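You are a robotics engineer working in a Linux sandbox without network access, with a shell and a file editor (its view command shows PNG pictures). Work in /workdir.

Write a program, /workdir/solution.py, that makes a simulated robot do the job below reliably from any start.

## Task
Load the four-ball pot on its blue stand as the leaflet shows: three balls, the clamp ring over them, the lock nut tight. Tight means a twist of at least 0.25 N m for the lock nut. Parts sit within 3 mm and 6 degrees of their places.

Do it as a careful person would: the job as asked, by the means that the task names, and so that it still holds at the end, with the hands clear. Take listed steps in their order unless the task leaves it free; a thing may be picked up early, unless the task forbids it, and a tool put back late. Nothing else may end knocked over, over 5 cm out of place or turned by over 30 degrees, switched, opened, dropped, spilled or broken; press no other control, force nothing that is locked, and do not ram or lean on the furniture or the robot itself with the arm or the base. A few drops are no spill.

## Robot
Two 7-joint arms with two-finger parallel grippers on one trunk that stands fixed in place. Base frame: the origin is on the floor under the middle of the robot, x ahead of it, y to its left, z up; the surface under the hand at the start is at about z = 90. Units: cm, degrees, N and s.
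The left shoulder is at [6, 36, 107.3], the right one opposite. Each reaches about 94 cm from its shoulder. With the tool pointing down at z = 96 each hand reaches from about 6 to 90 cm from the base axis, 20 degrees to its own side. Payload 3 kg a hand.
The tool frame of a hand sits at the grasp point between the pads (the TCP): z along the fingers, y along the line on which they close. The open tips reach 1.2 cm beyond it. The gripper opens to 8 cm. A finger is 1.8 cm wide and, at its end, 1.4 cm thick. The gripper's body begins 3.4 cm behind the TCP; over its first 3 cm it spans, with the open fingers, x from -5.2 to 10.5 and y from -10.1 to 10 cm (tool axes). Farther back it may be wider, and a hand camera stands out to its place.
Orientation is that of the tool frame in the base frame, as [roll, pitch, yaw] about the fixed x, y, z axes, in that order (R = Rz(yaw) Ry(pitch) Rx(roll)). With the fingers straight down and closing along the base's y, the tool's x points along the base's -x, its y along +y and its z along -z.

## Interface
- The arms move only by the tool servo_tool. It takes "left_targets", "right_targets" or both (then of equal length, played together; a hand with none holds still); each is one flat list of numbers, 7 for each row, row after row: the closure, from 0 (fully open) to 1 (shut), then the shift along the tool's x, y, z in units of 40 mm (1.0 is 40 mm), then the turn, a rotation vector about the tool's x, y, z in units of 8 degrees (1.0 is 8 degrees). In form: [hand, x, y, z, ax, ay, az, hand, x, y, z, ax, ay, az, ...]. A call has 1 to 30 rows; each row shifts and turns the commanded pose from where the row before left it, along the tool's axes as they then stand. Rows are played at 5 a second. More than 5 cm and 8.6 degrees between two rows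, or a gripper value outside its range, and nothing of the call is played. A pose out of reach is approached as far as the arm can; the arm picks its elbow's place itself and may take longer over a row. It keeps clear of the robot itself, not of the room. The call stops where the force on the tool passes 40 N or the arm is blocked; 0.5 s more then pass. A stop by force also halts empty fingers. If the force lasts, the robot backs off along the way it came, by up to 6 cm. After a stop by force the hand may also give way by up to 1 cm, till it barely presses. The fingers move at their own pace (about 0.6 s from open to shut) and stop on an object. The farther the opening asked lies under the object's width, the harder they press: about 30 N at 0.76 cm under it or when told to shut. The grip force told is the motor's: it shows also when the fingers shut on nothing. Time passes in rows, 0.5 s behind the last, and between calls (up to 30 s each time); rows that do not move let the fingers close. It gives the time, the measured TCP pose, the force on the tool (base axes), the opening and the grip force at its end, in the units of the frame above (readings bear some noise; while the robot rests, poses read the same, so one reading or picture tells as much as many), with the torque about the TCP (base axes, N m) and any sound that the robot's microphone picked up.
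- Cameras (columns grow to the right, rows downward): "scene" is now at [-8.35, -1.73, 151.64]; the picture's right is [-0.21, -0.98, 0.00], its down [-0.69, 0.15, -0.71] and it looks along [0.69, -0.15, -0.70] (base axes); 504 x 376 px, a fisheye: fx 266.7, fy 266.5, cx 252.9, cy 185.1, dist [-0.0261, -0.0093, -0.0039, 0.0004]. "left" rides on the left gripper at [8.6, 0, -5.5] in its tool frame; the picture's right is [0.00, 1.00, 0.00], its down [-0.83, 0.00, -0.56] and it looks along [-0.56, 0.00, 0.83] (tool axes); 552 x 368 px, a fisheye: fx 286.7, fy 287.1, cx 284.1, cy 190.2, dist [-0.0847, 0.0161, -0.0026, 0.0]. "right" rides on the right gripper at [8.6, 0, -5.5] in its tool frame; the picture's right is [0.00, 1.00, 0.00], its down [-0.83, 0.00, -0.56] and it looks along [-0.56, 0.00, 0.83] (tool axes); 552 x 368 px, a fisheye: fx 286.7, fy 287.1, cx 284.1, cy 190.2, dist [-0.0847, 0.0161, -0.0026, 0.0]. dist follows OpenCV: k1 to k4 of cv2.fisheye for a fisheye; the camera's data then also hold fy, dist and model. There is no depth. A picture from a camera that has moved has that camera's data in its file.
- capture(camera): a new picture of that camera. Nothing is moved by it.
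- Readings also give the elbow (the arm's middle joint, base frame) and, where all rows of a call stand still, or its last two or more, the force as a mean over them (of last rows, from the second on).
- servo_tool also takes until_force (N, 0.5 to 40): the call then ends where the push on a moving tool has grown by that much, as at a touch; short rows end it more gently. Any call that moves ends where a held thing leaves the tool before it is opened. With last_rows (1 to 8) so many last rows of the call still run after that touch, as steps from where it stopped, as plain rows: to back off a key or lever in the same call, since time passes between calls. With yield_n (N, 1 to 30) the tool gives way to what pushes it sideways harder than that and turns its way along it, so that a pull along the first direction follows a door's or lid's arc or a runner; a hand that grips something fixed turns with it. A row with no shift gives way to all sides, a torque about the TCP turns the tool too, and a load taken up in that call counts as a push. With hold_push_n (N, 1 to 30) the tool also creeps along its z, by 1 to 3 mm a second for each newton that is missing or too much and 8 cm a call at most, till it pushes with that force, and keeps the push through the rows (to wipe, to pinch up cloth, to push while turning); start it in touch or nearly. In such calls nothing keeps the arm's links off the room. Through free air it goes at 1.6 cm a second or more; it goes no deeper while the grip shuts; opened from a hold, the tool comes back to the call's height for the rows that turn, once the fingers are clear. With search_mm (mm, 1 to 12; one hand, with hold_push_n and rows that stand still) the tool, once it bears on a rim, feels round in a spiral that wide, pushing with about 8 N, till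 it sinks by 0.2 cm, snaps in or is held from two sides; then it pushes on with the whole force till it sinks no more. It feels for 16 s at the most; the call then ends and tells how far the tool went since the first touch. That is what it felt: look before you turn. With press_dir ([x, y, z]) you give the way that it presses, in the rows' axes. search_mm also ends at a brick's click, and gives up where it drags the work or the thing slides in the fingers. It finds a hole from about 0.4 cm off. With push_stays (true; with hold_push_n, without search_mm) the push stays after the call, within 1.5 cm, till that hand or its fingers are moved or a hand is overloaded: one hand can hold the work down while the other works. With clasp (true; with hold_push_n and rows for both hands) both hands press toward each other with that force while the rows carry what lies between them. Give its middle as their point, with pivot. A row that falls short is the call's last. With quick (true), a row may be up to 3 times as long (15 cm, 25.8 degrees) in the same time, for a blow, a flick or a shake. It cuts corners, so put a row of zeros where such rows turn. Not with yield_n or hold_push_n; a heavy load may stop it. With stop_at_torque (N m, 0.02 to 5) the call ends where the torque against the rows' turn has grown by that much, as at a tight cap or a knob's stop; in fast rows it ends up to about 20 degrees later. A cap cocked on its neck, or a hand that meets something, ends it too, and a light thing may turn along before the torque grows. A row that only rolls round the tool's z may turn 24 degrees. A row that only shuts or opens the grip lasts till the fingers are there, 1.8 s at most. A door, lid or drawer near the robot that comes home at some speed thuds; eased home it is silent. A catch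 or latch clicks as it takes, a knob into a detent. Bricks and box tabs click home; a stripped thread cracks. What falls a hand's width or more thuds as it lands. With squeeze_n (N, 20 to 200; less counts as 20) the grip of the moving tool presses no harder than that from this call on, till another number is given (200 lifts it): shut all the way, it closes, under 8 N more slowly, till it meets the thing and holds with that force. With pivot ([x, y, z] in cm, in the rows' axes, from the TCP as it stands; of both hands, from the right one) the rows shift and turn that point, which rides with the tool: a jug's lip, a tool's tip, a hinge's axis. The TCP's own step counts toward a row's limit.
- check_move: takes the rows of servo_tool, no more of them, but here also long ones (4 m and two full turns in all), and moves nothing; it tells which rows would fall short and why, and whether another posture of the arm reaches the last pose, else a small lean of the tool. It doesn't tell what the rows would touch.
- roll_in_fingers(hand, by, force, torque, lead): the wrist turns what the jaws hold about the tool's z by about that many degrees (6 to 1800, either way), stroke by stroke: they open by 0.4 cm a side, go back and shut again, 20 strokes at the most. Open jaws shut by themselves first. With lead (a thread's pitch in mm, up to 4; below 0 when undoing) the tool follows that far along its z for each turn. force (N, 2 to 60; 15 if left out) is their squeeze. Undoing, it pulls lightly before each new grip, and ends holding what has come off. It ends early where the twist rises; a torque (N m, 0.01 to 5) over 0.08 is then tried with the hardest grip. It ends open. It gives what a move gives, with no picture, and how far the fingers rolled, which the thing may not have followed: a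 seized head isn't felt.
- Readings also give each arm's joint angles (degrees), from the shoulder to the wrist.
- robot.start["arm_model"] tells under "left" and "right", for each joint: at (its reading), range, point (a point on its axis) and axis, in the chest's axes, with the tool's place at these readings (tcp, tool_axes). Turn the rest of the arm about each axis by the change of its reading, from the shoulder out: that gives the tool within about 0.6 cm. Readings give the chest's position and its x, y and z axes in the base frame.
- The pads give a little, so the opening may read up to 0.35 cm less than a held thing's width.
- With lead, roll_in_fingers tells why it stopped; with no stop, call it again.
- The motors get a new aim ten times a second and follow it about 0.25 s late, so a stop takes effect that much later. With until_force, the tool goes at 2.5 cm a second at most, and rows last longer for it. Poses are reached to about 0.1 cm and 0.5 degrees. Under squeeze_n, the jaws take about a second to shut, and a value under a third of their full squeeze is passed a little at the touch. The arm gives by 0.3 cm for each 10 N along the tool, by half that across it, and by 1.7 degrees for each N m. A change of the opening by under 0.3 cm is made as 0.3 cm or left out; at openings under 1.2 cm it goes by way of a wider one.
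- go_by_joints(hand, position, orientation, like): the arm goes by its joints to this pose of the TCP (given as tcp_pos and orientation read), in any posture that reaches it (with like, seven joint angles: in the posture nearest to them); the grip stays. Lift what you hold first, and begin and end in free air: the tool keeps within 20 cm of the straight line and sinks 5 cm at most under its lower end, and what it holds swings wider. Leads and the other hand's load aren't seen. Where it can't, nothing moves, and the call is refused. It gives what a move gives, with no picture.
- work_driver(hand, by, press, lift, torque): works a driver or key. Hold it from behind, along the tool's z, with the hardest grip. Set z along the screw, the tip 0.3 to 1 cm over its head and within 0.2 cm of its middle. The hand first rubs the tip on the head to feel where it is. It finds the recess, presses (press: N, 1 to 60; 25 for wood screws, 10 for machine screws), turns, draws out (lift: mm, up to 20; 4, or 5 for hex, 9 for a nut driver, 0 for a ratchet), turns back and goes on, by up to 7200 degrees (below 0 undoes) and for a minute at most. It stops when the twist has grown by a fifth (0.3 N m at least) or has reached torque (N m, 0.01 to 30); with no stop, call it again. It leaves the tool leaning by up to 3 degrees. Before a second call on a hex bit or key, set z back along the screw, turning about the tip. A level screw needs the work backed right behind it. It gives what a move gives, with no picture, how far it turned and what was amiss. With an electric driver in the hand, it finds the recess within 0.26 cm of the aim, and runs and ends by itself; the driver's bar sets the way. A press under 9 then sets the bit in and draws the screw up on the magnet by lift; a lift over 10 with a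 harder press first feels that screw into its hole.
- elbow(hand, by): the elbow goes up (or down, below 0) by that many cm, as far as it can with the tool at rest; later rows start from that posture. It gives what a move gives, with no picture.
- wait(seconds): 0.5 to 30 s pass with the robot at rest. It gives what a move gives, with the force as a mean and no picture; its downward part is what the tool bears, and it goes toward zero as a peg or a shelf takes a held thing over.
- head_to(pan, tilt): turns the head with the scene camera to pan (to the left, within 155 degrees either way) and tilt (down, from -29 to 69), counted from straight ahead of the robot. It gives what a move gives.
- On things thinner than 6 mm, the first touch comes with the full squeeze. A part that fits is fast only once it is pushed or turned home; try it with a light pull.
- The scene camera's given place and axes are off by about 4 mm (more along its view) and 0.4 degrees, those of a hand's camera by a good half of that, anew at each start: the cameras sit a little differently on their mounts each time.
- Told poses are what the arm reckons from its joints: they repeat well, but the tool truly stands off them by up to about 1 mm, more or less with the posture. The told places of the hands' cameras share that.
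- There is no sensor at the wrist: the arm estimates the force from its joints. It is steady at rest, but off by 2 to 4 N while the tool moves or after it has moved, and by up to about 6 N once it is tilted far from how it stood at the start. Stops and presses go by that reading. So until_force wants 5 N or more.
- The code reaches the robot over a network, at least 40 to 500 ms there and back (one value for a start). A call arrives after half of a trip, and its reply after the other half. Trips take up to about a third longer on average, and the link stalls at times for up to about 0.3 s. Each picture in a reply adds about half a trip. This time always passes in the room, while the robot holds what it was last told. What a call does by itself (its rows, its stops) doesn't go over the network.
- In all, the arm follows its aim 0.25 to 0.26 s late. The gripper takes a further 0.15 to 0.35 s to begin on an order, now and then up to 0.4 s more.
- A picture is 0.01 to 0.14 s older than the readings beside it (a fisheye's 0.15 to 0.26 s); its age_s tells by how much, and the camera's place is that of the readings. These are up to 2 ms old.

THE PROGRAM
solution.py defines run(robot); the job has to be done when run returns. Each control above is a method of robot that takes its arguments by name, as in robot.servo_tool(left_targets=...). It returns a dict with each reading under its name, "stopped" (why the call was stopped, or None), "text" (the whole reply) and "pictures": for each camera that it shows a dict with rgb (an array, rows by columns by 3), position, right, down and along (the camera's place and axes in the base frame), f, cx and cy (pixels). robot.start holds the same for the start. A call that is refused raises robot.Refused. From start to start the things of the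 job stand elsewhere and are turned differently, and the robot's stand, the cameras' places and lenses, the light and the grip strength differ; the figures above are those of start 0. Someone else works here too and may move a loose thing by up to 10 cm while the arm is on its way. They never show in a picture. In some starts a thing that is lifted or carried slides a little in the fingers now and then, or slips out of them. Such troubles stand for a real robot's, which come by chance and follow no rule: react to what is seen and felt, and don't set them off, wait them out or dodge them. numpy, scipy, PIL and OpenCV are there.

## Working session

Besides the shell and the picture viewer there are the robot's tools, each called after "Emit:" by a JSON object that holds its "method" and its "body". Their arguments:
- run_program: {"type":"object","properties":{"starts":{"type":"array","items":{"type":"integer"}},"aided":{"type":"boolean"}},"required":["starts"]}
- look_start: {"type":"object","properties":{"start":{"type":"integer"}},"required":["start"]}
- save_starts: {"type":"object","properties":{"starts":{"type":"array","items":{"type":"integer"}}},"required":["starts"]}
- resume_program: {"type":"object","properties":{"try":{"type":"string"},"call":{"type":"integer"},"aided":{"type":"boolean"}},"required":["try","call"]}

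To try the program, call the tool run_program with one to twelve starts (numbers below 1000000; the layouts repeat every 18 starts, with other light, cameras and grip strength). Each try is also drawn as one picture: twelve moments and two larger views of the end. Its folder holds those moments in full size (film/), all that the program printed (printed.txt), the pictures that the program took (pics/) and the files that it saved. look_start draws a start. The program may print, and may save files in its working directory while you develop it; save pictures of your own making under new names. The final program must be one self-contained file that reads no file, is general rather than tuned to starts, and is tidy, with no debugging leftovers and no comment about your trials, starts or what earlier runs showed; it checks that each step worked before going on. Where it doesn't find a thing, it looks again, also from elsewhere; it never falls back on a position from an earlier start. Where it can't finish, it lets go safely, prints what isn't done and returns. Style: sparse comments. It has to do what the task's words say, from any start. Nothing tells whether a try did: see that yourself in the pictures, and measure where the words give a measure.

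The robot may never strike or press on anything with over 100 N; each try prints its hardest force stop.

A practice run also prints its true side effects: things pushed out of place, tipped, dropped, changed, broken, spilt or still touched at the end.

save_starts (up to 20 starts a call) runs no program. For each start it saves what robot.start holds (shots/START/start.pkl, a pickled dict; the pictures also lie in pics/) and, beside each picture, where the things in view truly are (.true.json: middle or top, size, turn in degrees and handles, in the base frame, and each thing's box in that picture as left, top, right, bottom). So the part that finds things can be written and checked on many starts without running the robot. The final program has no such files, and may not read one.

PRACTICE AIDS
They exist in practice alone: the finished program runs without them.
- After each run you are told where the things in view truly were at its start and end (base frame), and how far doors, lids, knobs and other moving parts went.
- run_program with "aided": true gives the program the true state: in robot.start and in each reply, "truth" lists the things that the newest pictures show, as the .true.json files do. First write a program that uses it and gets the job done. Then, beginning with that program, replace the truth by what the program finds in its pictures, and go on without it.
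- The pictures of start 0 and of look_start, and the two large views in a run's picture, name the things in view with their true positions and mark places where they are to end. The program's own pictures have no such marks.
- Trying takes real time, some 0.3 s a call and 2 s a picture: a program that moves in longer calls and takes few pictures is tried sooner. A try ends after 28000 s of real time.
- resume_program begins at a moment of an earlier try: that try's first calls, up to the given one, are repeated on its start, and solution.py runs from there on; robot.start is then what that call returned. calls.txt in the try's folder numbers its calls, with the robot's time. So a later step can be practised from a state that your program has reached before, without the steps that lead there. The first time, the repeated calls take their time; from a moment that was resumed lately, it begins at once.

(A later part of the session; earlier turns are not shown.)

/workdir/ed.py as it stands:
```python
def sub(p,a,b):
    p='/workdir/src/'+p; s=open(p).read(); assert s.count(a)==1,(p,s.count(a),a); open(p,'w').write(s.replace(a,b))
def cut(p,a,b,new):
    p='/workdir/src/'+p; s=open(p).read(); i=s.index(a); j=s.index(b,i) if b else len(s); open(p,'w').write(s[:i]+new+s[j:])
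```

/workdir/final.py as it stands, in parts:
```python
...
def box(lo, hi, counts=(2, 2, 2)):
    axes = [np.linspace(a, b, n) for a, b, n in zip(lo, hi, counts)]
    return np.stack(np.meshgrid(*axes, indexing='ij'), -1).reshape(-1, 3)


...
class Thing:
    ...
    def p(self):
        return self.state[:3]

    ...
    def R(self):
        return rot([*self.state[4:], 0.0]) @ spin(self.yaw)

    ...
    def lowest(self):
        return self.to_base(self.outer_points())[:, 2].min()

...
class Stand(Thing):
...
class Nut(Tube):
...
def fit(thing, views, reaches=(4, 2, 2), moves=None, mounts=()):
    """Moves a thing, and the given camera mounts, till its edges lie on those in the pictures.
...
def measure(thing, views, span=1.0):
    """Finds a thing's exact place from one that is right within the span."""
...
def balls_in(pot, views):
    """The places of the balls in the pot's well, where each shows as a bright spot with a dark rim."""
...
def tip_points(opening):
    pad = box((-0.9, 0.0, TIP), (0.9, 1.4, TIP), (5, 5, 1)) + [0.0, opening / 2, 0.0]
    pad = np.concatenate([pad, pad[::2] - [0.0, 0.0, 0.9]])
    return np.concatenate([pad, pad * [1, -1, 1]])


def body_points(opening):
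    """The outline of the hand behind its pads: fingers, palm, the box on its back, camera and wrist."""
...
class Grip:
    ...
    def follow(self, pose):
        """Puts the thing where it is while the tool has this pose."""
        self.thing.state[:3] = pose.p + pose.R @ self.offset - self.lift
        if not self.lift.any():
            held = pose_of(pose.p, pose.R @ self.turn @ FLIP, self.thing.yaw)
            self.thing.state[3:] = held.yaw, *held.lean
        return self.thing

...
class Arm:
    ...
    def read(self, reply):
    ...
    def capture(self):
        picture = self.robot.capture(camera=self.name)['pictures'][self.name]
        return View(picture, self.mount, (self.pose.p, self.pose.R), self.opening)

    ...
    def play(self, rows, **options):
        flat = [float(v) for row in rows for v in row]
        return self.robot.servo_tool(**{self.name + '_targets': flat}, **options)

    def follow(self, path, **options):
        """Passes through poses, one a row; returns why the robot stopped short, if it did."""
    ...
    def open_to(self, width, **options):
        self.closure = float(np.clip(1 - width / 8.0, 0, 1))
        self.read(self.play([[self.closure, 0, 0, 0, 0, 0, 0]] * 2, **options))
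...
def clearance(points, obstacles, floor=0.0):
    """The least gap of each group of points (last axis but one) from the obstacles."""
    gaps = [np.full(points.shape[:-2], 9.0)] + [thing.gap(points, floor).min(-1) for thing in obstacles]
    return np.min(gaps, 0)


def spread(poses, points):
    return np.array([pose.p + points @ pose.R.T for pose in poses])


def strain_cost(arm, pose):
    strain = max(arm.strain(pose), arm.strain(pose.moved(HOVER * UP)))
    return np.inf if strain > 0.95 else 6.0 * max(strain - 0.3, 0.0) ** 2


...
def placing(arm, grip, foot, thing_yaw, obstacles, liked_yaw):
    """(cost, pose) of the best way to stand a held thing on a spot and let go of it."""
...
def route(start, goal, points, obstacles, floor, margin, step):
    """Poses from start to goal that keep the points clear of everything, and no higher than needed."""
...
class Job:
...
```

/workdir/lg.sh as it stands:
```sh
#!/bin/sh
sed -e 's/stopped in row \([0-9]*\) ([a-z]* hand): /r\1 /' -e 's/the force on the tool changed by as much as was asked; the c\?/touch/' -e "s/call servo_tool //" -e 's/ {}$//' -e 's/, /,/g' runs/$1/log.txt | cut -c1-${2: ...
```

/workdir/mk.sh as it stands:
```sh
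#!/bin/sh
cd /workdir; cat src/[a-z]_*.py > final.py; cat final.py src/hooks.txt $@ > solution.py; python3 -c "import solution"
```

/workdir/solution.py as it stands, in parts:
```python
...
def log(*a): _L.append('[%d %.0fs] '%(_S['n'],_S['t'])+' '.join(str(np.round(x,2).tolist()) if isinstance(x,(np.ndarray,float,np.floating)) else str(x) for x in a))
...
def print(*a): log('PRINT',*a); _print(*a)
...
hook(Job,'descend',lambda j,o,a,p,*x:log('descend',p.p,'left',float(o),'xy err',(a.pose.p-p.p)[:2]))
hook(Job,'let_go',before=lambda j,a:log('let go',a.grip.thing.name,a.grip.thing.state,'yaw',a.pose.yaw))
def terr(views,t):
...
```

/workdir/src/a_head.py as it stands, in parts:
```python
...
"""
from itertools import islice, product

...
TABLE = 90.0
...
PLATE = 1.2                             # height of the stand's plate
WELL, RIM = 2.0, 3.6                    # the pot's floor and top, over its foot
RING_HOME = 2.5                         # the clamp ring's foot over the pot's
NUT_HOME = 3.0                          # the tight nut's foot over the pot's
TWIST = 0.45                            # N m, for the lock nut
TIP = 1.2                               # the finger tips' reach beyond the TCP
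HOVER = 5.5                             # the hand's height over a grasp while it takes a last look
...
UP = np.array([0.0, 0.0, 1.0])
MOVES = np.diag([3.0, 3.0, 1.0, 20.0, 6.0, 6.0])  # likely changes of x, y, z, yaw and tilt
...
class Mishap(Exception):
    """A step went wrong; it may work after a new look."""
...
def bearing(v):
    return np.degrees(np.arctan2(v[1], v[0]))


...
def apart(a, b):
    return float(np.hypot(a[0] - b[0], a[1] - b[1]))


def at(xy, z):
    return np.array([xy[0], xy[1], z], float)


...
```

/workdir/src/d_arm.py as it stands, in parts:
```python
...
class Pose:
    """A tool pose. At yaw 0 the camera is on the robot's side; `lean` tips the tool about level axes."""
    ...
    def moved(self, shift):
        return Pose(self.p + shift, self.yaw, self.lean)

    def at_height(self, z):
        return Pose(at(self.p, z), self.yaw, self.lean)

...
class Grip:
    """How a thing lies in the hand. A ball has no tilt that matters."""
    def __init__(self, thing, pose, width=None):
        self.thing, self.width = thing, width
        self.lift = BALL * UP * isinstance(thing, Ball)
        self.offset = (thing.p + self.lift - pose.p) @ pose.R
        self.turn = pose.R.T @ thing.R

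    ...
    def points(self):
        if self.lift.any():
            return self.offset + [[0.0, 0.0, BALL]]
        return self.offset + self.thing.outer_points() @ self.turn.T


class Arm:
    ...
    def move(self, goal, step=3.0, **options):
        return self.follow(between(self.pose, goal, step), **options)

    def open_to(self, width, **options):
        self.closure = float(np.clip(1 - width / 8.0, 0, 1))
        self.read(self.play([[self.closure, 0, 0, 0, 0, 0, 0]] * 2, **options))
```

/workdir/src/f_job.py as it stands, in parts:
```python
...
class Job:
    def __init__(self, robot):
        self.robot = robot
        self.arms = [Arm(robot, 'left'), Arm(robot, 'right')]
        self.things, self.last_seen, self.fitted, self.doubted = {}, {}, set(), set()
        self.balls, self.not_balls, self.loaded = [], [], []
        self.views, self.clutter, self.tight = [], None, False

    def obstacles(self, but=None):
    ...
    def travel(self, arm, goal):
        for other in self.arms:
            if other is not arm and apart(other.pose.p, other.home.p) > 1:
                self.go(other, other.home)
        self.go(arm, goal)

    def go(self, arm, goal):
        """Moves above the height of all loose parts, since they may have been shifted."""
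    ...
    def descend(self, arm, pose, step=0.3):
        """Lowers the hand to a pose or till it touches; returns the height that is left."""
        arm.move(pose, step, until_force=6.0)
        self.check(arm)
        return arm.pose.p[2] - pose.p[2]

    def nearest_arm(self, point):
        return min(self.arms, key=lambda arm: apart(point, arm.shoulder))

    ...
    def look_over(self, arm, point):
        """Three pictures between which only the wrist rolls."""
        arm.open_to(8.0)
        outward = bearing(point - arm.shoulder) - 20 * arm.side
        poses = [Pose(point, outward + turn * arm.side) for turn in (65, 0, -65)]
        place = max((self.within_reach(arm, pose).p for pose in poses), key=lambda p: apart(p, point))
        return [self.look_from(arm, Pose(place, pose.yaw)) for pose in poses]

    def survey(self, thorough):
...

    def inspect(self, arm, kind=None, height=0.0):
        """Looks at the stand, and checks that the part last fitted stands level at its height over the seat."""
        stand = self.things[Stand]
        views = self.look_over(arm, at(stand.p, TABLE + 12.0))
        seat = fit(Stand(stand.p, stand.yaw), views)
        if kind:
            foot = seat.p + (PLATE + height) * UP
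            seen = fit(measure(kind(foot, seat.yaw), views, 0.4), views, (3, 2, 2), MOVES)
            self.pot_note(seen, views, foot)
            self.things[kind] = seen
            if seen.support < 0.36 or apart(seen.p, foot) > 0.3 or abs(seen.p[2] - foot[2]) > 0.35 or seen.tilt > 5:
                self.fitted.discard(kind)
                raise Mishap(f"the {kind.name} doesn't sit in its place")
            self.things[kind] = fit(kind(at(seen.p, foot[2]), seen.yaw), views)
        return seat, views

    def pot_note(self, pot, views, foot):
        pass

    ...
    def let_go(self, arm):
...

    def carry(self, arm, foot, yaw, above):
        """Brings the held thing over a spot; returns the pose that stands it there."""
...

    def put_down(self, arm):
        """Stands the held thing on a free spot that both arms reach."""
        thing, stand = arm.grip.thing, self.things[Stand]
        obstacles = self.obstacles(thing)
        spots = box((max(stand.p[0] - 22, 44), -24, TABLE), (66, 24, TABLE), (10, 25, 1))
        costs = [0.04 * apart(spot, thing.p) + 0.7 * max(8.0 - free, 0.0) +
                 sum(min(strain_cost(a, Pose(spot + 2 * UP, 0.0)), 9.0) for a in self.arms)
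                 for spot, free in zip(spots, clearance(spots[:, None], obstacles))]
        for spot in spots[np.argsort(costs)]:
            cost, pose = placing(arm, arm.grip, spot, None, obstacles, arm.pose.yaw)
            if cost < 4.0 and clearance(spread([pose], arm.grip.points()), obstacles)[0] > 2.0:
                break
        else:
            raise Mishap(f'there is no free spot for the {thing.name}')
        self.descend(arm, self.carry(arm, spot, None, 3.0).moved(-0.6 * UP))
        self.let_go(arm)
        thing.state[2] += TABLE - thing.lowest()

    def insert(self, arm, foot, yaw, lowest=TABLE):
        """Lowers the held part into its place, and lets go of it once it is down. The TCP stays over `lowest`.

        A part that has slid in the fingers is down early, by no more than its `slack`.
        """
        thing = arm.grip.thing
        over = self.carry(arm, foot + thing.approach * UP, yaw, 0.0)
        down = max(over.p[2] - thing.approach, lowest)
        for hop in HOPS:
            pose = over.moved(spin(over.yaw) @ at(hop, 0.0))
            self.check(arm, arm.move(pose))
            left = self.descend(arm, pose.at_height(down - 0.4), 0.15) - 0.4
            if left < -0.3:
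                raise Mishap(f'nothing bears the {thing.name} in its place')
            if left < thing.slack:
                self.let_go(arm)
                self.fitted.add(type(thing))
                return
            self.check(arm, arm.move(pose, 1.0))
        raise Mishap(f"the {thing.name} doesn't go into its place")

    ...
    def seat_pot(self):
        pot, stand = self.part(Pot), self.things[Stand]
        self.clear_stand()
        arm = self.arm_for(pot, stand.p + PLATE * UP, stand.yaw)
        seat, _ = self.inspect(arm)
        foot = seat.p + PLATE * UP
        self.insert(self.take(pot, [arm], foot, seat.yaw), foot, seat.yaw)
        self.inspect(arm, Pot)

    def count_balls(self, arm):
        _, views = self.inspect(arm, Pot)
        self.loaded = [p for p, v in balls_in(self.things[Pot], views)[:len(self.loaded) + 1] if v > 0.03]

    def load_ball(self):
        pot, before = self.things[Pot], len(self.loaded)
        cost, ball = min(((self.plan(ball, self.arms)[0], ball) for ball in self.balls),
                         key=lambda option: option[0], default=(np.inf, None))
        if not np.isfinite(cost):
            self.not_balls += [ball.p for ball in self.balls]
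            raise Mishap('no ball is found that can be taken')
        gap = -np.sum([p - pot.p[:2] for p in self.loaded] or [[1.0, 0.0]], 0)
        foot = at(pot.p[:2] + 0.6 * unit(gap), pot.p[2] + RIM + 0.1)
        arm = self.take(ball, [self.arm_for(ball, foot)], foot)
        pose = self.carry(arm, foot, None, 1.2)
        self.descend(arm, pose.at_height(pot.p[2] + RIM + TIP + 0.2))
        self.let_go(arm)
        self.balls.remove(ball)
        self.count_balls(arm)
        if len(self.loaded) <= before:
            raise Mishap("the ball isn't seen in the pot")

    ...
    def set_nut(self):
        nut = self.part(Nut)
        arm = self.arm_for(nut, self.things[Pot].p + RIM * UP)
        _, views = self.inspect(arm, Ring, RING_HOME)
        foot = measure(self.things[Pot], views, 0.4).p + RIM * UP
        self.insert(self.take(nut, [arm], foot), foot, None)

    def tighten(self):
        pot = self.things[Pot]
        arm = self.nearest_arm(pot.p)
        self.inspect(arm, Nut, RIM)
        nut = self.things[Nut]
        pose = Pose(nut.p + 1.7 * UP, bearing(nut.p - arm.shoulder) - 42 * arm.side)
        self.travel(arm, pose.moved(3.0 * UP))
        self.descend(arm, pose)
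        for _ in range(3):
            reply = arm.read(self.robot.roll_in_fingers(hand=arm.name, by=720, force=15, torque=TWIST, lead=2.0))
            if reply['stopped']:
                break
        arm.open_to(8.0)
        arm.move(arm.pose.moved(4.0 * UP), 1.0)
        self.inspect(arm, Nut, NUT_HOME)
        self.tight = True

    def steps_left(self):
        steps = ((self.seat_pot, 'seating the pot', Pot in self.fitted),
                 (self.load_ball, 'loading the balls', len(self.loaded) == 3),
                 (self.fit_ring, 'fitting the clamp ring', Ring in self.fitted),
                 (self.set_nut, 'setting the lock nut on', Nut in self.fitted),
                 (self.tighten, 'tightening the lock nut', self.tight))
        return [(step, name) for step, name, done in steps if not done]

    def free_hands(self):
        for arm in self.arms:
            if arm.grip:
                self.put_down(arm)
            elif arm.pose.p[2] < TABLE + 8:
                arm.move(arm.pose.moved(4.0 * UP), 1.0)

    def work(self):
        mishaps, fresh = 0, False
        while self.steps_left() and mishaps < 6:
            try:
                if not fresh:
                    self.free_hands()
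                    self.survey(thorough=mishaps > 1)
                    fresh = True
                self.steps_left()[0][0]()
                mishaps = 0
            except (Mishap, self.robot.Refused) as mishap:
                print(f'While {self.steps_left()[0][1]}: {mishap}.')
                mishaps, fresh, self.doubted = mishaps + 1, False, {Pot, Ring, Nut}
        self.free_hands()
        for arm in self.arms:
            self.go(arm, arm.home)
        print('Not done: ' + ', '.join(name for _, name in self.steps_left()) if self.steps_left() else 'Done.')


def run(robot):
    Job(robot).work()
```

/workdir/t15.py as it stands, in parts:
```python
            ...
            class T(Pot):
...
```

View /workdir/runs/024_start3/film.png

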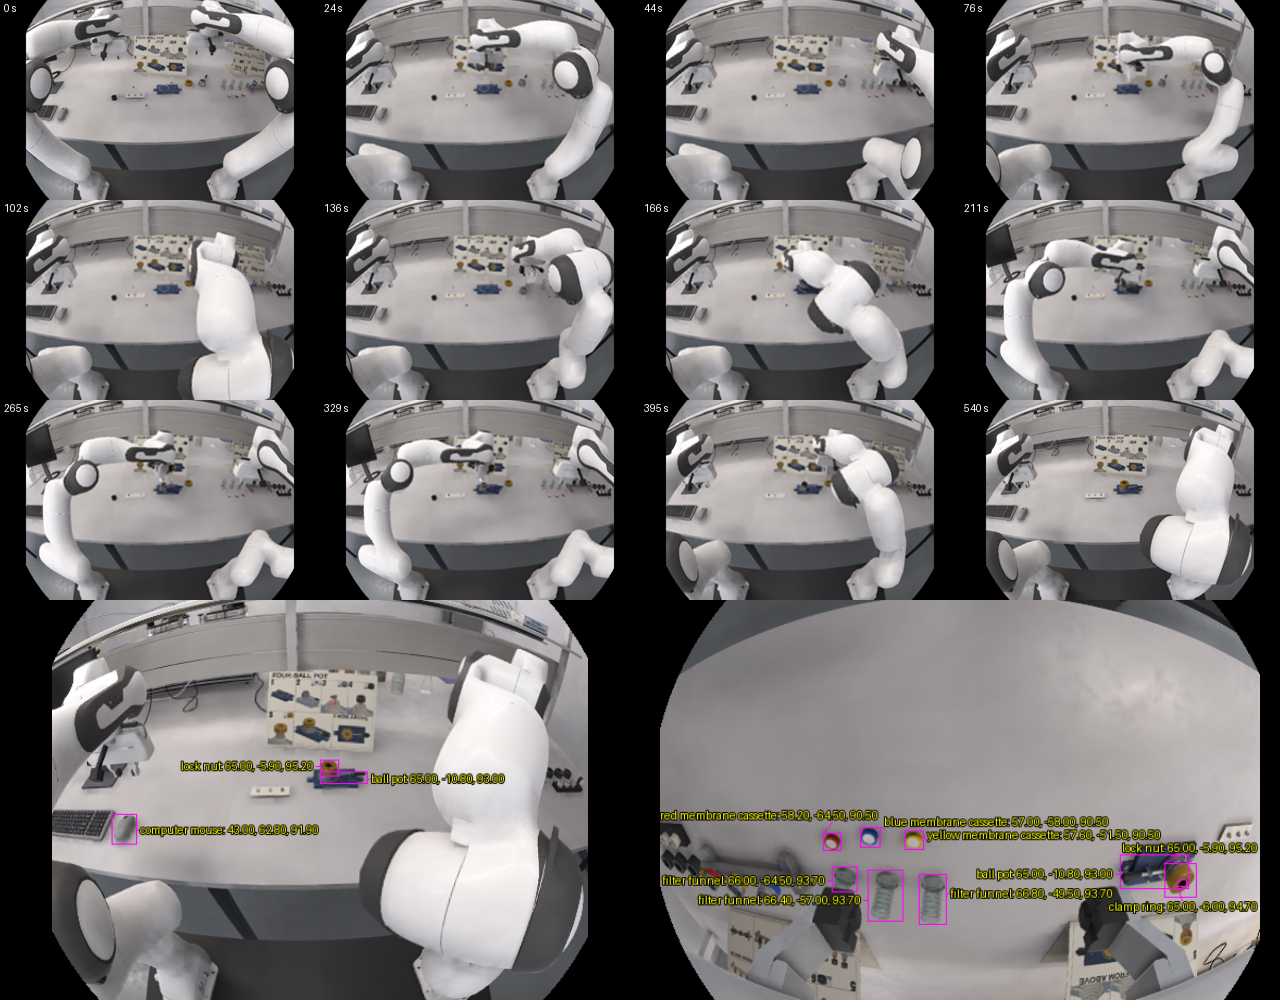

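```bash
cd /workdir && cat src/x_drop.txt | head -30; tail -16 runs/024_start3/calls.txt | cut -c1-200; grep -h "confirm \(pot\|clamp\|lock\)" runs/02[04]_*/log.txt | sed -e 's/.*confirm \([a-z]*\).*sup \([0-9.]*\).*/\1 \2/' | sort | awk '{a[$1]=a[$1]" "$2} END{for(k in a)print k,a[k]}'
```

```text
def _run(robot):
    j=Job(robot); j.survey(thorough=False); stand=j.things[Stand]
    rng=np.random.default_rng(int(robot.start['left_tcp_pos'][0]*1000+robot.start['pictures']['left']['f']*1000))
    def drop(kind,n):
        for k in range(n):
            try:
                t=j.part(kind); seat=stand.p+PLATE*UP
                arm=j.take(t,[j.arm_for(t,seat+(0 if kind is Pot else 3.6)*UP,stand.yaw if kind is Pot else None)],seat+(0 if kind is Pot else 3.6)*UP,stand.yaw if kind is Pot else None)
                _,goal=placing(arm,arm.grip,seat+((0 if kind is Pot else 3.6)+t.approach)*UP,stand.yaw if kind is Pot else None,j.obstacles(t),arm.pose.yaw)
                points=np.concatenate([tip_points(arm.opening),body_points(arm.opening),arm.grip.points()])
                path=route(arm.pose,goal,points,j.obstacles(t),TABLE+2.8,0.8,1.2)
                d=rng.uniform(0,7.5); path=[p for p in path if apart(p.p,goal.p)>d] or path[:3]
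                j.travel(arm,arm.pose.moved(2*UP)); arm.move(path[min(2,len(path)-1)]); arm.follow(path[2:]); arm.grip=None; arm.open_to(8.0)
                log('DROP',kind.name,'d %.1f'%d,t.p,tr([arm.capture()],kind.name,t.p))
            except Mishap as m: log('MISHAP0',m)
            for a in range(3):
                try:
                    j.doubted={kind}; j.free_hands(); j.survey(thorough=False); t=j.part(kind); log('RECOVERED',a); break
                except Mishap as m: log('MISHAP',m)
            else: log('FAILED'); return
    drop(Pot,3)
    for a in range(3):
        try: j.seat_pot(); break
        except Mishap as m: log('MISHAP1',m); j.doubted={Pot}; j.free_hands(); j.survey(thorough=False)
    else: return
    drop(Ring,4); drop(Nut,2)
243 425.9 s capture
244 428.2 s servo_tool
245 431.1 s servo_tool
246 483.6 s roll_in_fingers
247 522.0 s roll_in_fingers
248 523.3 s servo_tool
249 524.7 s servo_tool
250 525.8 s servo_tool
251 528.2 s servo_tool
252 528.4 s capture
253 531.2 s servo_tool
254 531.3 s capture
255 534.2 s servo_tool
256 534.4 s capture
257 535.5 s servo_tool
258 539.6 s servo_tool
lock  0.03 0.63 0.68 0.7 0.73 0.73 0.73 0.76 0.77 0.78 0.79 0.8 0.81 0.83 0.88
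pot  0.31 0.34 0.47 0.47 0.5 0.52 0.54 0.55 0.56 0.57 0.58 0.59 0.59 0.63 0.67 0.68 0.68 0.69 0.69 0.7 0.71 0.74
clamp  0.43 0.45 0.45 0.47 0.5 0.51 0.51 0.56 0.56 0.56 0.58 0.6 0.6 0.61 0.61 0.63 0.63 0.64 0.65 0.65 0.66 0.67 0.67 0.69 0.72 0.73 0.75 0.78 0.87
```

```bash
cd /workdir && cat > src/x_torque.txt <<'EOF'
def _run(robot):
    j=Job(robot); arm=j.arms[1]
    def truth():
        v=j.arms[0].capture() if 0 else None
        o=robot.capture(camera='right'); return [(t['name'][-3:],t['yaw'],t['centre'][2]) for t in o['truth'] if t['name'] in('lock nut','ball pot')]
    log('start',arm.pose.p,arm.pose.yaw,robot.start['text'][-900:],truth())
    r=robot.wait(seconds=1); log('M0',r['right_moment'])
    arm.open_to(0.0,squeeze_n=200)
    r=robot.wait(seconds=1); log('M gripped',r['right_moment'],r['right_grasp_force'],truth())
    for k in range(34):
        r=arm.read(arm.play([[1,0,0,0,0,0,(0.5 if k<10 else 2.0)/8],[1,0,0,0,0,0,0],[1,0,0,0,0,0,0],[1,0,0,0,0,0,0]]))
        log(k,'yaw',arm.pose.yaw,'M',r['right_moment'],'F',r['right_wrist_force'],truth())
    arm.open_to(8.0)
    r=robot.wait(seconds=1); log('M0',r['right_moment'],truth())
EOF
./mk.sh src/x_torque.txt
```

```text
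(no output)
```

Emit:
{"method": "resume_program", "body": {"try": "024_start3", "call": 247, "aided": true}}

```text
start 3: the program ran to its end; ended at 588 s after 76 calls; force stops 0; side effects: none; picture: runs/025_start3/film.png
truly, at the start (base frame, cm): ball pot middle [74.5, -36.5, 91.8], turned -33.0 degrees; test ball middle [50.5, 5.4, 90.6], turned 103.0 degrees; test ball middle [68.0, 15.1, 90.6], turned 110.0 degrees; test ball middle [72.0, -11.5, 90.6], turned -48.0 degrees; clamp ring middle [57.4, 26.7, 91.0], turned 32.0 degrees; lock nut middle [70.9, -23.9, 91.0], turned -68.0 degrees; ball rest middle [59.0, 13.0, 91.0], turned -90.0 degrees; filter funnel middle [66.8, -49.5, 93.7], turned -90.0 degrees; yellow membrane cassette middle [57.6, -51.5, 90.5], turned -90.0 degrees; filter funnel middle [66.4, -57.0, 93.7], turned -90.0 degrees; blue membrane cassette middle [57.0, -58.0, 90.5], turned -90.0 degrees
truly, at the end (base frame, cm): ball pot middle [65.0, -10.9, 93.0], turned -91.0 degrees; test ball middle [64.5, -6.4, 93.8], turned 96.0 degrees; test ball middle [65.7, -6.4, 93.8], turned 125.0 degrees; test ball middle [65.1, -5.3, 93.8], turned -61.0 degrees; clamp ring middle [65.1, -6.1, 94.7], turned 27.0 degrees; lock nut middle [65.1, -6.0, 95.2], turned -87.0 degrees; ball rest middle [59.0, 13.0, 91.0], turned -90.0 degrees; four-ball pot leaflet middle [92.7, -4.4, 103.3], turned -98.0 degrees; computer mouse middle [43.0, 62.8, 91.9], turned -95.0 degrees; filter funnel middle [66.8, -49.5, 93.7], turned -90.0 degrees
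```

```bash
cd /workdir && ./lg.sh 025_start3 900 | sed -e "s/'//g"
```

```text
[1 0s] start [64.94,-6.02,96.44] 36.5 time_s: 522.0
left_tcp_pos: [38.06,43.98,117.84]
left_orientation: [-180.0,0.3,179.8]
left_wrist_force: [0.2,0.0,1.5]
left_mean force: [0.12,-0.05,1.46]
left_moment: [-0.03,0.1,-0.01]
left_opening: 4.51
left_grasp_force: 0.1
left_joint angles: [-31.4,-43.4,12.8,140.8,8.9,81.7,-23.6]
left_elbow: [-6.6,26.21,135.81]
right_tcp_pos: [64.94,-6.02,96.44]
right_orientation: [179.7,-0.5,-143.5]
right_wrist_force: [1.2,-0.4,-2.6]
right_mean force: [1.2,-0.21,-2.46]
right_moment: [0.27,-0.09,-0.28]
right_opening: 7.06
right_grasp_force: 0.0
right_joint angles: [-101.2,-48.7,112.9,95.7,47.7,69.7,-36.5]
right_elbow: [18.5,-12.09,125.69]
chest position: [-0.02,0.02,107.28]
chest axes: [[1.0,0.0,0.0],[0.0,1.0,0.0],[0.0,0.0,1.0]]
head pan,tilt: [-1.9,43.9]
fingers rolled: 418.0
strokes: 5
stopped: the twist at the wrist rose to the torque asked for [(pot,-89.0,93.0),(nut,-81.0,95.2)]
[2 524s]   call wait {seconds: 1} stopped:  [64.94,-6.02,96.43] F [1.2,-0.2,-2.7] M [0.24,-0.09,-0.29] op 7.06
[2 524s] M0 [0.24,-0.09,-0.29]
[4 527s]   call wait {seconds: 1} stopped:  [64.93,-5.99,96.44] F [1.2,-0.5,-2.6] M [0.26,-0.14,-0.29] op 5.54
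[5 527s] M gripped [0.26,-0.14,-0.29] 31.9 [(pot,-89.0,93.0),(nut,-81.0,95.2)]
[7 529s] 0 yaw 36.1 M [0.24,-0.05,-0.26] F [2.2,-0.4,-1.9] [(pot,-90.0,93.0),(nut,-82.0,95.2)]
[9 530s] 1 yaw 35.6 M [0.27,-0.09,-0.27] F [1.5,-0.2,-1.5] [(pot,-90.0,93.0),(nut,-82.0,95.2)]
[11 532s] 2 yaw 35.2 M [0.32,-0.16,-0.18] F [0.7,-0.9,-1.6] [(pot,-91.0,93.0),(nut,-82.0,95.2)]
[13 534s] 3 yaw 35.1 M [0.35,-0.16,-0.08] F [1.3,-1.4,-1.9] [(pot,-91.0,93.0),(nut,-83.0,95.2)]
[15 535s] 4 yaw 34.6 M [0.15,0.0,0.09] F [4.4,0.3,-2.2] [(pot,-91.0,93.0),(nut,-83.0,95.2)]
[17 537s] 5 yaw 34.3 M [0.19,0.03,0.25] F [6.4,0.1,-2.4] [(pot,-91.0,93.0),(nut,-83.0,95.2)]
[19 539s] 6 yaw 34.1 M [0.17,0.05,0.3] F [6.6,0.3,-2.3] [(pot,-91.0,93.0),(nut,-83.0,95.2)]
[21 540s] 7 yaw 33.4 M [0.25,0.17,0.34] F [6.7,-0.6,-2.2] [(pot,-91.0,93.0),(nut,-84.0,95.2)]
[23 542s] 8 yaw 33.1 M [0.28,0.04,0.31] F [6.2,-0.3,-2.1] [(pot,-91.0,93.0),(nut,-84.0,95.2)]
[25 544s] 9 yaw 32.4 M [0.39,0.12,0.41] F [5.6,-1.8,-2.2] [(pot,-91.0,93.0),(nut,-84.0,95.2)]
[27 546s] 10 yaw 30.7 M [0.38,0.14,0.48] F [2.4,-1.9,-1.0] [(pot,-91.0,93.0),(nut,-84.0,95.2)]
[29 547s] 11 yaw 28.4 M [0.14,0.02,0.37] F [1.6,-0.5,-2.0] [(pot,-91.0,93.0),(nut,-84.0,95.2)]
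[31 549s] 12 yaw 26.4 M [0.26,0.09,0.35] F [1.4,-1.1,-1.7] [(pot,-91.0,93.0),(nut,-84.0,95.2)]
[33 551s] 13 yaw 24.2 M [0.28,0.08,0.22] F [2.5,-2.0,-0.6] [(pot,-91.0,93.0),(nut,-84.0,95.2)]
[35 552s] 14 yaw 22.1 M [0.25,-0.16,0.21] F [0.8,-1.5,-2.2] [(pot,-91.0,93.0),(nut,-84.0,95.2)]
[37 554s] 15 yaw 19.9 M [0.11,0.08,0.08] F [2.7,-0.1,-1.3] [(pot,-91.0,93.0),(nut,-84.0,95.2)]
[39 556s] 16 yaw 17.7 M [0.28,-0.01,0.09] F [1.8,-0.8,-1.7] [(pot,-91.0,93.0),(nut,-84.0,95.2)]
[41 557s] 17 yaw 16.6 M [0.23,0.09,0.64] F [3.4,-0.3,-0.8] [(pot,-91.0,93.0),(nut,-85.0,95.2)]
[43 559s] 18 yaw 14.9 M [0.27,-0.09,0.67] F [0.8,-1.0,-3.1] [(pot,-91.0,93.0),(nut,-85.0,95.2)]
[45 561s] 19 yaw 12.9 M [0.23,0.15,0.71] F [3.3,-0.9,-3.1] [(pot,-91.0,93.0),(nut,-86.0,95.2)]
[47 562s] 20 yaw 10.9 M [0.11,-0.03,0.66] F [2.2,0.3,-2.9] [(pot,-91.0,93.0),(nut,-86.0,95.2)]
[49 564s] 21 yaw 8.6 M [0.36,0.11,0.49] F [1.2,-2.4,-0.3] [(pot,-91.0,93.0),(nut,-86.0,95.2)]
[51 566s] 22 yaw 6.6 M [0.46,0.13,0.49] F [2.7,-2.4,-1.5] [(pot,-91.0,93.0),(nut,-86.0,95.2)]
[53 567s] 23 yaw 4.4 M [0.2,0.18,0.42] F [3.2,0.0,-1.9] [(pot,-91.0,93.0),(nut,-86.0,95.2)]
[55 569s] 24 yaw 2.3 M [0.45,0.21,0.25] F [2.7,1.2,0.2] [(pot,-91.0,93.0),(nut,-86.0,95.2)]
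[57 571s] 25 yaw 0.3 M [0.21,0.11,0.17] F [1.1,0.0,-1.5] [(pot,-91.0,93.0),(nut,-86.0,95.2)]
[59 572s] 26 yaw -2.0 M [0.24,0.19,0.08] F [2.3,1.9,-2.0] [(pot,-91.0,93.0),(nut,-86.0,95.2)]
[61 574s] 27 yaw -4.0 M [0.29,0.19,0.05] F [2.3,0.8,-2.7] [(pot,-91.0,93.0),(nut,-86.0,95.2)]
[63 576s] 28 yaw -6.3 M [0.14,-0.01,-0.01] F [-0.4,1.5,-1.3] [(pot,-91.0,93.0),(nut,-86.0,95.2)]
[65 578s] 29 yaw -7.7 M [0.34,0.17,0.21] F [1.8,0.9,-2.8] [(pot,-91.0,93.0),(nut,-86.0,95.2)]
[67 579s] 30 yaw -9.0 M [0.21,0.17,0.55] F [2.0,0.3,-1.9] [(pot,-91.0,93.0),(nut,-87.0,95.2)]
[69 581s] 31 yaw -11.0 M [0.07,0.07,0.56] F [2.3,2.8,-1.1] [(pot,-91.0,93.0),(nut,-87.0,95.2)]
[71 583s] 32 yaw -12.9 M [0.28,-0.01,0.47] F [0.5,1.4,-0.8] [(pot,-91.0,93.0),(nut,-87.0,95.2)]
[73 584s] 33 yaw -15.4 M [0.25,0.05,0.38] F [2.4,2.2,-4.5] [(pot,-91.0,93.0),(nut,-87.0,95.2)]
[75 588s]   call wait {seconds: 1} stopped:  [64.9,-6.08,96.46] F [2.4,-0.7,-1.4] M [0.2,0.1,-0.24] op 7.97
[76 588s] M0 [0.2,0.1,-0.24] [(pot,-91.0,93.0),(nut,-87.0,95.2)]
[76 588s] end cpu 0.41 yaw guess off 29.91
```

```bash
cd /workdir && cp -r src src_bak2 && grep -l "fell short" runs/*/log.txt | head; grep -h "near limit" runs/02*/log.txt | wc -l; cat > e1.py <<'EOF'
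from ed import *
sub('a_head.py',"TWIST = 0.45                            # N m, for the lock nut\n",
"TWIST, LEAST_TWIST = 0.5, 0.38          # N m on the lock nut: aimed at, and accepted as read\nLEAD = 0.2                              # the pitch of its thread\n")
sub('d_arm.py','''        self.thing, self.width = thing, width
''','''        self.thing, self.origin, self.width = thing, pose, width
''')
sub('d_arm.py','''        self.read(self.play([[self.closure, 0, 0, 0, 0, 0, 0]] * 2, **options))
''','''        self.read(self.play([[self.closure, 0, 0, 0, 0, 0, 0]] * 2, **options))

    def screw(self, angle, **options):
        lead = 10 * LEAD * np.sign(angle)
        return self.read(self.robot.roll_in_fingers(hand=self.name, by=angle, lead=float(lead), **options))

    def try_twist(self):
        """Grips hard and turns clockwise in small steps; returns the greatest twist that was borne."""
        self.open_to(0.0, squeeze_n=200)
        still = [[1, 0, 0, 0, 0, 0, 0]] * 3
        free, twist = self.play(still)[self.name + '_moment'][2], 0.0
        for _ in range(24):
            twist = max(twist, self.read(self.play([[1, 0, 0, 0, 0, 0, 0.15]] + still))[self.name + '_moment'][2] - free)
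            if twist > TWIST:
                break
        return twist

    def swing_home(self):
        self.read(self.robot.go_by_joints(hand=self.name, position=self.home.p.tolist(), orientation=[180.0, 0.0, 180.0],
                                          like=list(self.robot.start[self.name + '_joint angles'])))


''')
sub('f_job.py',"        self.views, self.clutter, self.tight = [], None, False\n",
"        self.views, self.clutter = [], None\n        self.carried, self.rolled, self.tight = 0, 0.0, False\n")
cut('f_job.py','    def inspect(self','    def pot_note','''    def inspect(self, arm, kind, height=0.0):
        """Checks that a part stands level at its height over the seat; returns the pictures taken."""
        stand = self.things[Stand]
        for offset in ((0.0, 0.0, 12.0), (-3.0, 3.0 * arm.side, 13.5)):
            views = self.look_over(arm, stand.p + offset)
            seat = fit(Stand(stand.p, stand.yaw), views)
            foot = seat.p + (PLATE + height) * UP
            seen = self.things[kind] = fit(measure(kind(foot, seat.yaw), views, 0.4), views, (3, 2, 2), MOVES)
            self.pot_note(seen, views, foot)
            if seen.support > 0.36 and apart(seen.p, foot) < 0.3 and abs(seen.p[2] - foot[2]) < 0.33 and seen.tilt < 5:
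                self.things[kind] = fit(kind(at(seen.p, foot[2]), seen.yaw), views)
                return views
        self.fitted.discard(kind)
        raise Mishap(f"the {kind.name} doesn't sit in its place")

''')
cut('f_job.py','    def put_down(self','    def insert(self','''    def free_spot(self, arm):
        """The pose that stands the held thing on a free spot which both arms reach, or else where it was."""
        thing, stand = arm.grip.thing, self.things[Stand]
        obstacles = self.obstacles(thing)
        places = box((max(stand.p[0] - 22, 44), -24, TABLE), (66, 24, TABLE), (10, 25, 1))
        costs = [0.04 * apart(place, thing.p) + 0.7 * max(8.0 - free, 0.0) +
                 sum(min(strain_cost(a, Pose(place + 2 * UP, 0.0)), 9.0) for a in self.arms)
                 for place, free in zip(places, clearance(places[:, None], obstacles))]
        for place in places[np.argsort(costs)[:100]]:
            cost, pose = placing(arm, arm.grip, place, None, obstacles, arm.pose.yaw)
            if cost < 4.0 and clearance(spread([pose], arm.grip.points()), obstacles)[0] > 2.0:
                return pose
        return arm.grip.origin

    def put_down(self, arm):
        thing, pose = arm.grip.thing, self.free_spot(arm)
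        self.travel(arm, pose.moved(3.0 * UP))
        self.descend(arm, pose.moved(-0.6 * UP))
        self.let_go(arm)
        thing.state[2] += TABLE - thing.lowest()

''')
sub('f_job.py',"        seat, _ = self.inspect(arm)\n","        seat = fit(Stand(stand.p, stand.yaw), self.look_over(arm, stand.p + 12.0 * UP))\n")
sub('f_job.py','''        _, views = self.inspect(arm, Pot)
        self.loaded = [p for p, v in balls_in(self.things[Pot], views)[:len(self.loaded) + 1] if v > 0.03]
''','''        views = self.inspect(arm, Pot)
        self.loaded = [p for p, v in balls_in(self.things[Pot], views)[:self.carried] if v > 0.03]
''')
sub('f_job.py','''        pose = self.carry(arm, foot, None, 1.2)
''','''        self.carried += 1
        pose = self.carry(arm, foot, None, 1.2)
''')
sub('f_job.py',"        _, views = self.inspect(arm, Ring, RING_HOME)\n","        views = self.inspect(arm, Ring, RING_HOME)\n")
cut('f_job.py','    def tighten(self','    def steps_left','''    def reach_nut(self, arm):
        nut = self.things[Nut]
        pose = Pose(nut.p + 1.7 * UP, bearing(nut.p - arm.shoulder) - 42 * arm.side)
        arm.open_to(8.0)
        self.travel(arm, pose.moved(3.0 * UP))
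        if self.descend(arm, pose) > 0.3:
            raise Mishap('a finger met something on the way to the lock nut')

    def tighten(self):
        arm = self.nearest_arm(self.things[Pot].p)
        self.inspect(arm, Nut, max(RIM - LEAD * self.rolled / 360, NUT_HOME + 0.15))
        self.reach_nut(arm)
        for _ in range(3):
            reply = arm.screw(720, force=15, torque=TWIST)
            self.rolled += reply['fingers rolled']
            if reply['stopped']:
                break
        twist = arm.try_twist()
        self.let_go(arm)
        if twist < LEAST_TWIST:
            raise Mishap(f'the lock nut bears only {twist:.2f} N m')
        if LEAD * self.rolled / 360 < 0.7 * (RIM - NUT_HOME):
            self.fitted.discard(Nut)
            raise Mishap('the lock nut has bound before it is down')
        self.inspect(arm, Nut, NUT_HOME)
        self.tight = True
        print(f'The lock nut bears {twist:.2f} N m.')

    def unscrew(self):
        """Takes off a nut that has gone on badly."""
        nut = self.things[Nut]
        arm = self.nearest_arm(nut.p)
        if apart(nut.p, self.things[Pot].p) < 0.6:
            self.reach_nut(arm)
            for _ in range(3):
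                arm.screw(-720, force=40)
                if arm.opening < Nut.width + 0.3:
                    arm.closure, arm.grip = 1.0, Grip(nut, arm.pose, arm.opening)
                    break
            else:
                raise Mishap("the lock nut doesn't come off")
        self.rolled = 0.0

''')
cut('f_job.py','    def free_hands(self','def run(robot)','''    def free_hands(self):
        for arm in sorted(self.arms, key=lambda arm: arm.pose.p[2]):
            if arm.grip:
                self.put_down(arm)
            try:
                self.go(arm, arm.home)
            except Mishap:
                arm.move(arm.pose.at_height(arm.home.p[2]))
                arm.swing_home()

    def look_again(self, thorough):
        """Empties the hands and takes stock of everything."""
        if self.rolled and Nut not in self.fitted:
            self.unscrew()
        self.free_hands()
        if self.carried and self.fitted == {Pot}:
            self.count_balls(self.nearest_arm(self.things[Pot].p))
        self.survey(thorough=thorough)

    def leave(self):
        for _ in range(2):
            with suppress(Mishap, self.robot.Refused):
                return self.free_hands()
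            for arm in self.arms:
                if arm.grip:
                    with suppress(Mishap, self.robot.Refused):
                        self.descend(arm, arm.pose.at_height(TABLE + TIP + 0.3))
                        self.let_go(arm)

    def work(self):
        mishaps, in_a_row, known = 0, 0, False
        while self.steps_left() and mishaps < 24 and in_a_row < 6:
            try:
                if not known:
                    self.look_again(in_a_row > 1)
                    known = True
                self.steps_left()[0][0]()
                in_a_row = 0
            except (Mishap, self.robot.Refused) as mishap:
                print(f'While {self.steps_left()[0][1]}: {mishap}.')
                mishaps, in_a_row, known, self.doubted = mishaps + 1, in_a_row + 1, False, {Pot, Ring, Nut}
        self.leave()
        print('Not done: ' + ', '.join(name for _, name in self.steps_left()) if self.steps_left() else 'Done.')


''')
sub('a_head.py',"from itertools import","from contextlib import suppress\nfrom itertools import")
EOF
python3 e1.py
cat > src/x_undo.txt <<'EOF'
def _run(robot):
    j=Job(robot); arm=j.arms[1]
    def truth():
        o=robot.capture(camera='right'); return [(t['name'][-3:],t['yaw'],t['centre'],t['tilt']) for t in o['truth'] if t['name'] in('lock nut','ball pot','clamp ring')]
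    log('twist',arm.try_twist(),truth())
    arm.open_to(7.0)
    for k in range(3):
        r=arm.screw(-720,force=40); log(r['text'][-300:],arm.opening,truth())
        if arm.opening<5.9: break
    arm.closure=1.0; arm.move(arm.pose.moved(3*UP),0.5); log(truth())
EOF
./mk.sh src/x_undo.txt
```

```text
runs/020_start12/log.txt
12
```

Emit:
{"method": "resume_program", "body": {"try": "024_start3", "call": 247, "aided": true}}

```text
start 3: the program ran to its end; ended at 657 s after 13 calls; force stops 0; side effects: fb nut is still touched; picture: runs/026_start3/film.png
truly, at the start (base frame, cm): ball pot middle [74.5, -36.5, 91.8], turned -33.0 degrees; test ball middle [50.5, 5.4, 90.6], turned 103.0 degrees; test ball middle [68.0, 15.1, 90.6], turned 110.0 degrees; test ball middle [72.0, -11.5, 90.6], turned -48.0 degrees; clamp ring middle [57.4, 26.7, 91.0], turned 32.0 degrees; lock nut middle [70.9, -23.9, 91.0], turned -68.0 degrees; ball rest middle [59.0, 13.0, 91.0], turned -90.0 degrees; filter funnel middle [66.8, -49.5, 93.7], turned -90.0 degrees; yellow membrane cassette middle [57.6, -51.5, 90.5], turned -90.0 degrees; filter funnel middle [66.4, -57.0, 93.7], turned -90.0 degrees; blue membrane cassette middle [57.0, -58.0, 90.5], turned -90.0 degrees
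truly, at the end (base frame, cm): ball pot middle [65.0, -10.9, 93.0], turned -89.0 degrees; test ball middle [64.4, -6.5, 93.8], turned 98.0 degrees; clamp ring middle [65.0, -6.1, 94.7], turned 29.0 degrees; lock nut middle [65.0, -6.1, 99.4], turned -101.0 degrees; ball rest middle [59.0, 13.0, 91.0], turned -90.0 degrees; four-ball pot leaflet middle [92.7, -4.4, 103.3], turned -98.0 degrees; computer mouse middle [43.0, 62.8, 91.9], turned -95.0 degrees; filter funnel middle [66.8, -49.5, 93.7], turned -90.0 degrees
```

```bash
cd /workdir && ./lg.sh 026_start3 500 | sed -e "s/'//g" | grep -v "^\(left\|right\|chest\|head\)"
```

```text
[6 530s] twist 0.57 [(pot,-91.0,[65.0,-10.8,93.0],0),(ing,27.0,[65.1,-6.0,94.7],0),(nut,-83.0,[65.1,-6.0,95.2],0)]
[8 604s]   call roll_in_fingers {hand: right,by: -720,lead: -2.0,force: 40} stopped:  [65.0,-6.08,96.88] F [2.3,0.1,-1.0] M [0.27,0.07,-0.12] op 7.08 {fingers rolled: -720.0,strokes: 7}
[9 604s] ing: 7.08
fingers rolled: -720.0
strokes: 7 7.08 [(pot,-89.0,[65.1,-10.9,93.0],0),(ing,29.0,[65.0,-6.1,94.7],0),(nut,-91.0,[65.0,-6.1,95.6],0)]
[10 654s]   call roll_in_fingers {hand: right,by: -720,lead: -2.0,force: 40} stopped: it has come off its thread and is still held [65.04,-6.09,97.66] F [2.2,-2.0,-4.7] M [0.44,0.12,-0.24] op 5.47 {fingers rolled: -710.0,strokes: 5}
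[11 654s] 10.0,-36.4,127.8,96.9,31.6,62.7,-194.7]
fingers rolled: -710.0
strokes: 5
stopped: it has come off its thread and is still held 5.47 [(pot,-89.0,[65.0,-10.9,93.0],0),(ing,29.0,[65.0,-6.1,94.7],0),(nut,-101.0,[65.0,-6.1,96.4],1)]
[13 656s] [(pot,-89.0,[65.0,-10.9,93.0],0),(ing,29.0,[65.0,-6.1,94.7],0),(nut,-101.0,[65.0,-6.1,99.4],1)]
[13 656s] end cpu 0.12 yaw guess off 27.21
```

```bash
cd /workdir && cat > e2.py <<'EOF'
from ed import *
cut('f_job.py','    def reach_nut(self','    def steps_left','''    def nut_height(self):
        return max(RIM - LEAD * self.rolled / 360, NUT_HOME)

    def reach_nut(self, arm):
        """Brings the open jaws round the nut, with room for the wrist to roll either way."""
        nut = self.things[Nut]
        pose = Pose(nut.p + 1.7 * UP, bearing(nut.p - arm.shoulder) - 42 * arm.side)
        arm.open_to(8.0)
        self.travel(arm, pose.moved(3.0 * UP))
        if self.descend(arm, pose) > 0.3:
            raise Mishap('a finger met something on the way to the lock nut')

    def tighten(self):
        arm = self.nearest_arm(self.things[Pot].p)
        self.inspect(arm, Nut, self.nut_height())
        self.reach_nut(arm)
        for _ in range(3):
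            reply = arm.screw(720, force=15, torque=TWIST)
            self.rolled += max(reply['fingers rolled'], 1.0)
            if reply['stopped']:
                break
        twist = arm.try_twist()
        self.let_go(arm)
        if twist < LEAST_TWIST:
            raise Mishap(f'the lock nut bears only {twist:.2f} N m')
        if self.nut_height() > NUT_HOME + 0.2:
            self.fitted.discard(Nut)
            raise Mishap('the lock nut has bound before it is down')
        self.inspect(arm, Nut, NUT_HOME)
        self.tight = True
        print(f'The lock nut bears {twist:.2f} N m.')

    def unscrew(self):
        """Takes hold of a nut that has gone on badly, and turns it off its thread."""
        pot = self.things[Pot]
        arm = self.nearest_arm(pot.p)
        nut = self.things[Nut] = Nut(pot.p + self.nut_height() * UP)
        self.reach_nut(arm)
        arm.open_to(0.0)
        grip = Grip(nut, arm.pose, arm.opening)
        if abs(arm.opening - nut.width) > 0.4:
            self.let_go(arm)
        elif any('come off' in (arm.screw(-720, force=40)['stopped'] or '') for _ in range(3)):
            arm.grip = grip
        else:
            self.let_go(arm)
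            raise Mishap("the lock nut doesn't come off")
        self.rolled = 0.0

''')
sub('f_job.py',"if self.carried and self.fitted == {Pot}:","if self.carried and len(self.loaded) < 3 and Pot in self.fitted:")
sub('hooks.txt',"before=lambda j,a:log(","before=lambda j,a:a.grip and log(")
EOF
python3 e2.py
cat > src/x_ball.txt <<'EOF'
_carry=Job.carry
_n={'n':0}
def _c(j,arm,foot,yaw,above):
    t=arm.grip.thing
    rng=np.random.default_rng(int(j.robot.start['pictures']['left']['f']*1000)+_S['n'])
    if isinstance(t,Ball) and _n['n']<8:
        _n['n']+=1
        if _n['n']%3:
            _,goal=placing(arm,arm.grip,foot,None,j.obstacles(t),arm.pose.yaw); goal=goal.moved(above*UP)
            j.travel(arm,arm.pose.moved(2*UP))
            points=np.concatenate([tip_points(arm.opening),body_points(arm.opening),arm.grip.points()])
            path=route(arm.pose,goal,points,j.obstacles(t),TABLE+2.8,0.8,1.2)
            d=rng.uniform(0.5,9); k=max(sum(apart(p.p,goal.p)>d for p in path),1)
            if k>6: arm.follow(path[:k-5]); path=path[k-5:]; k=5
            part=[arm.pose]+path[:k+4]
            rows=[[1.0 if i<k-2 else 0.6,*(a.R.T@(b.p-a.p)/4.0),*(Rotation.from_matrix(a.R.T@b.R).as_rotvec(degrees=True)/8.0)] for i,(a,b) in enumerate(zip(part,part[1:]))]
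            arm.read(arm.play(rows)); arm.grip=None
            j.robot.wait(seconds=3)
            v=arm.capture()
            log('DROP d %.1f'%d,path[k-1].p,'true',[x['centre'] for x in v.rec['truth'] if x['name']=='test ball'],'pot',j.things[Pot].p)
            raise Mishap('dropped')
    return _carry(j,arm,foot,yaw,above)
Job.carry=_c
EOF
./mk.sh src/x_ball.txt
```

```text
(no output)
```

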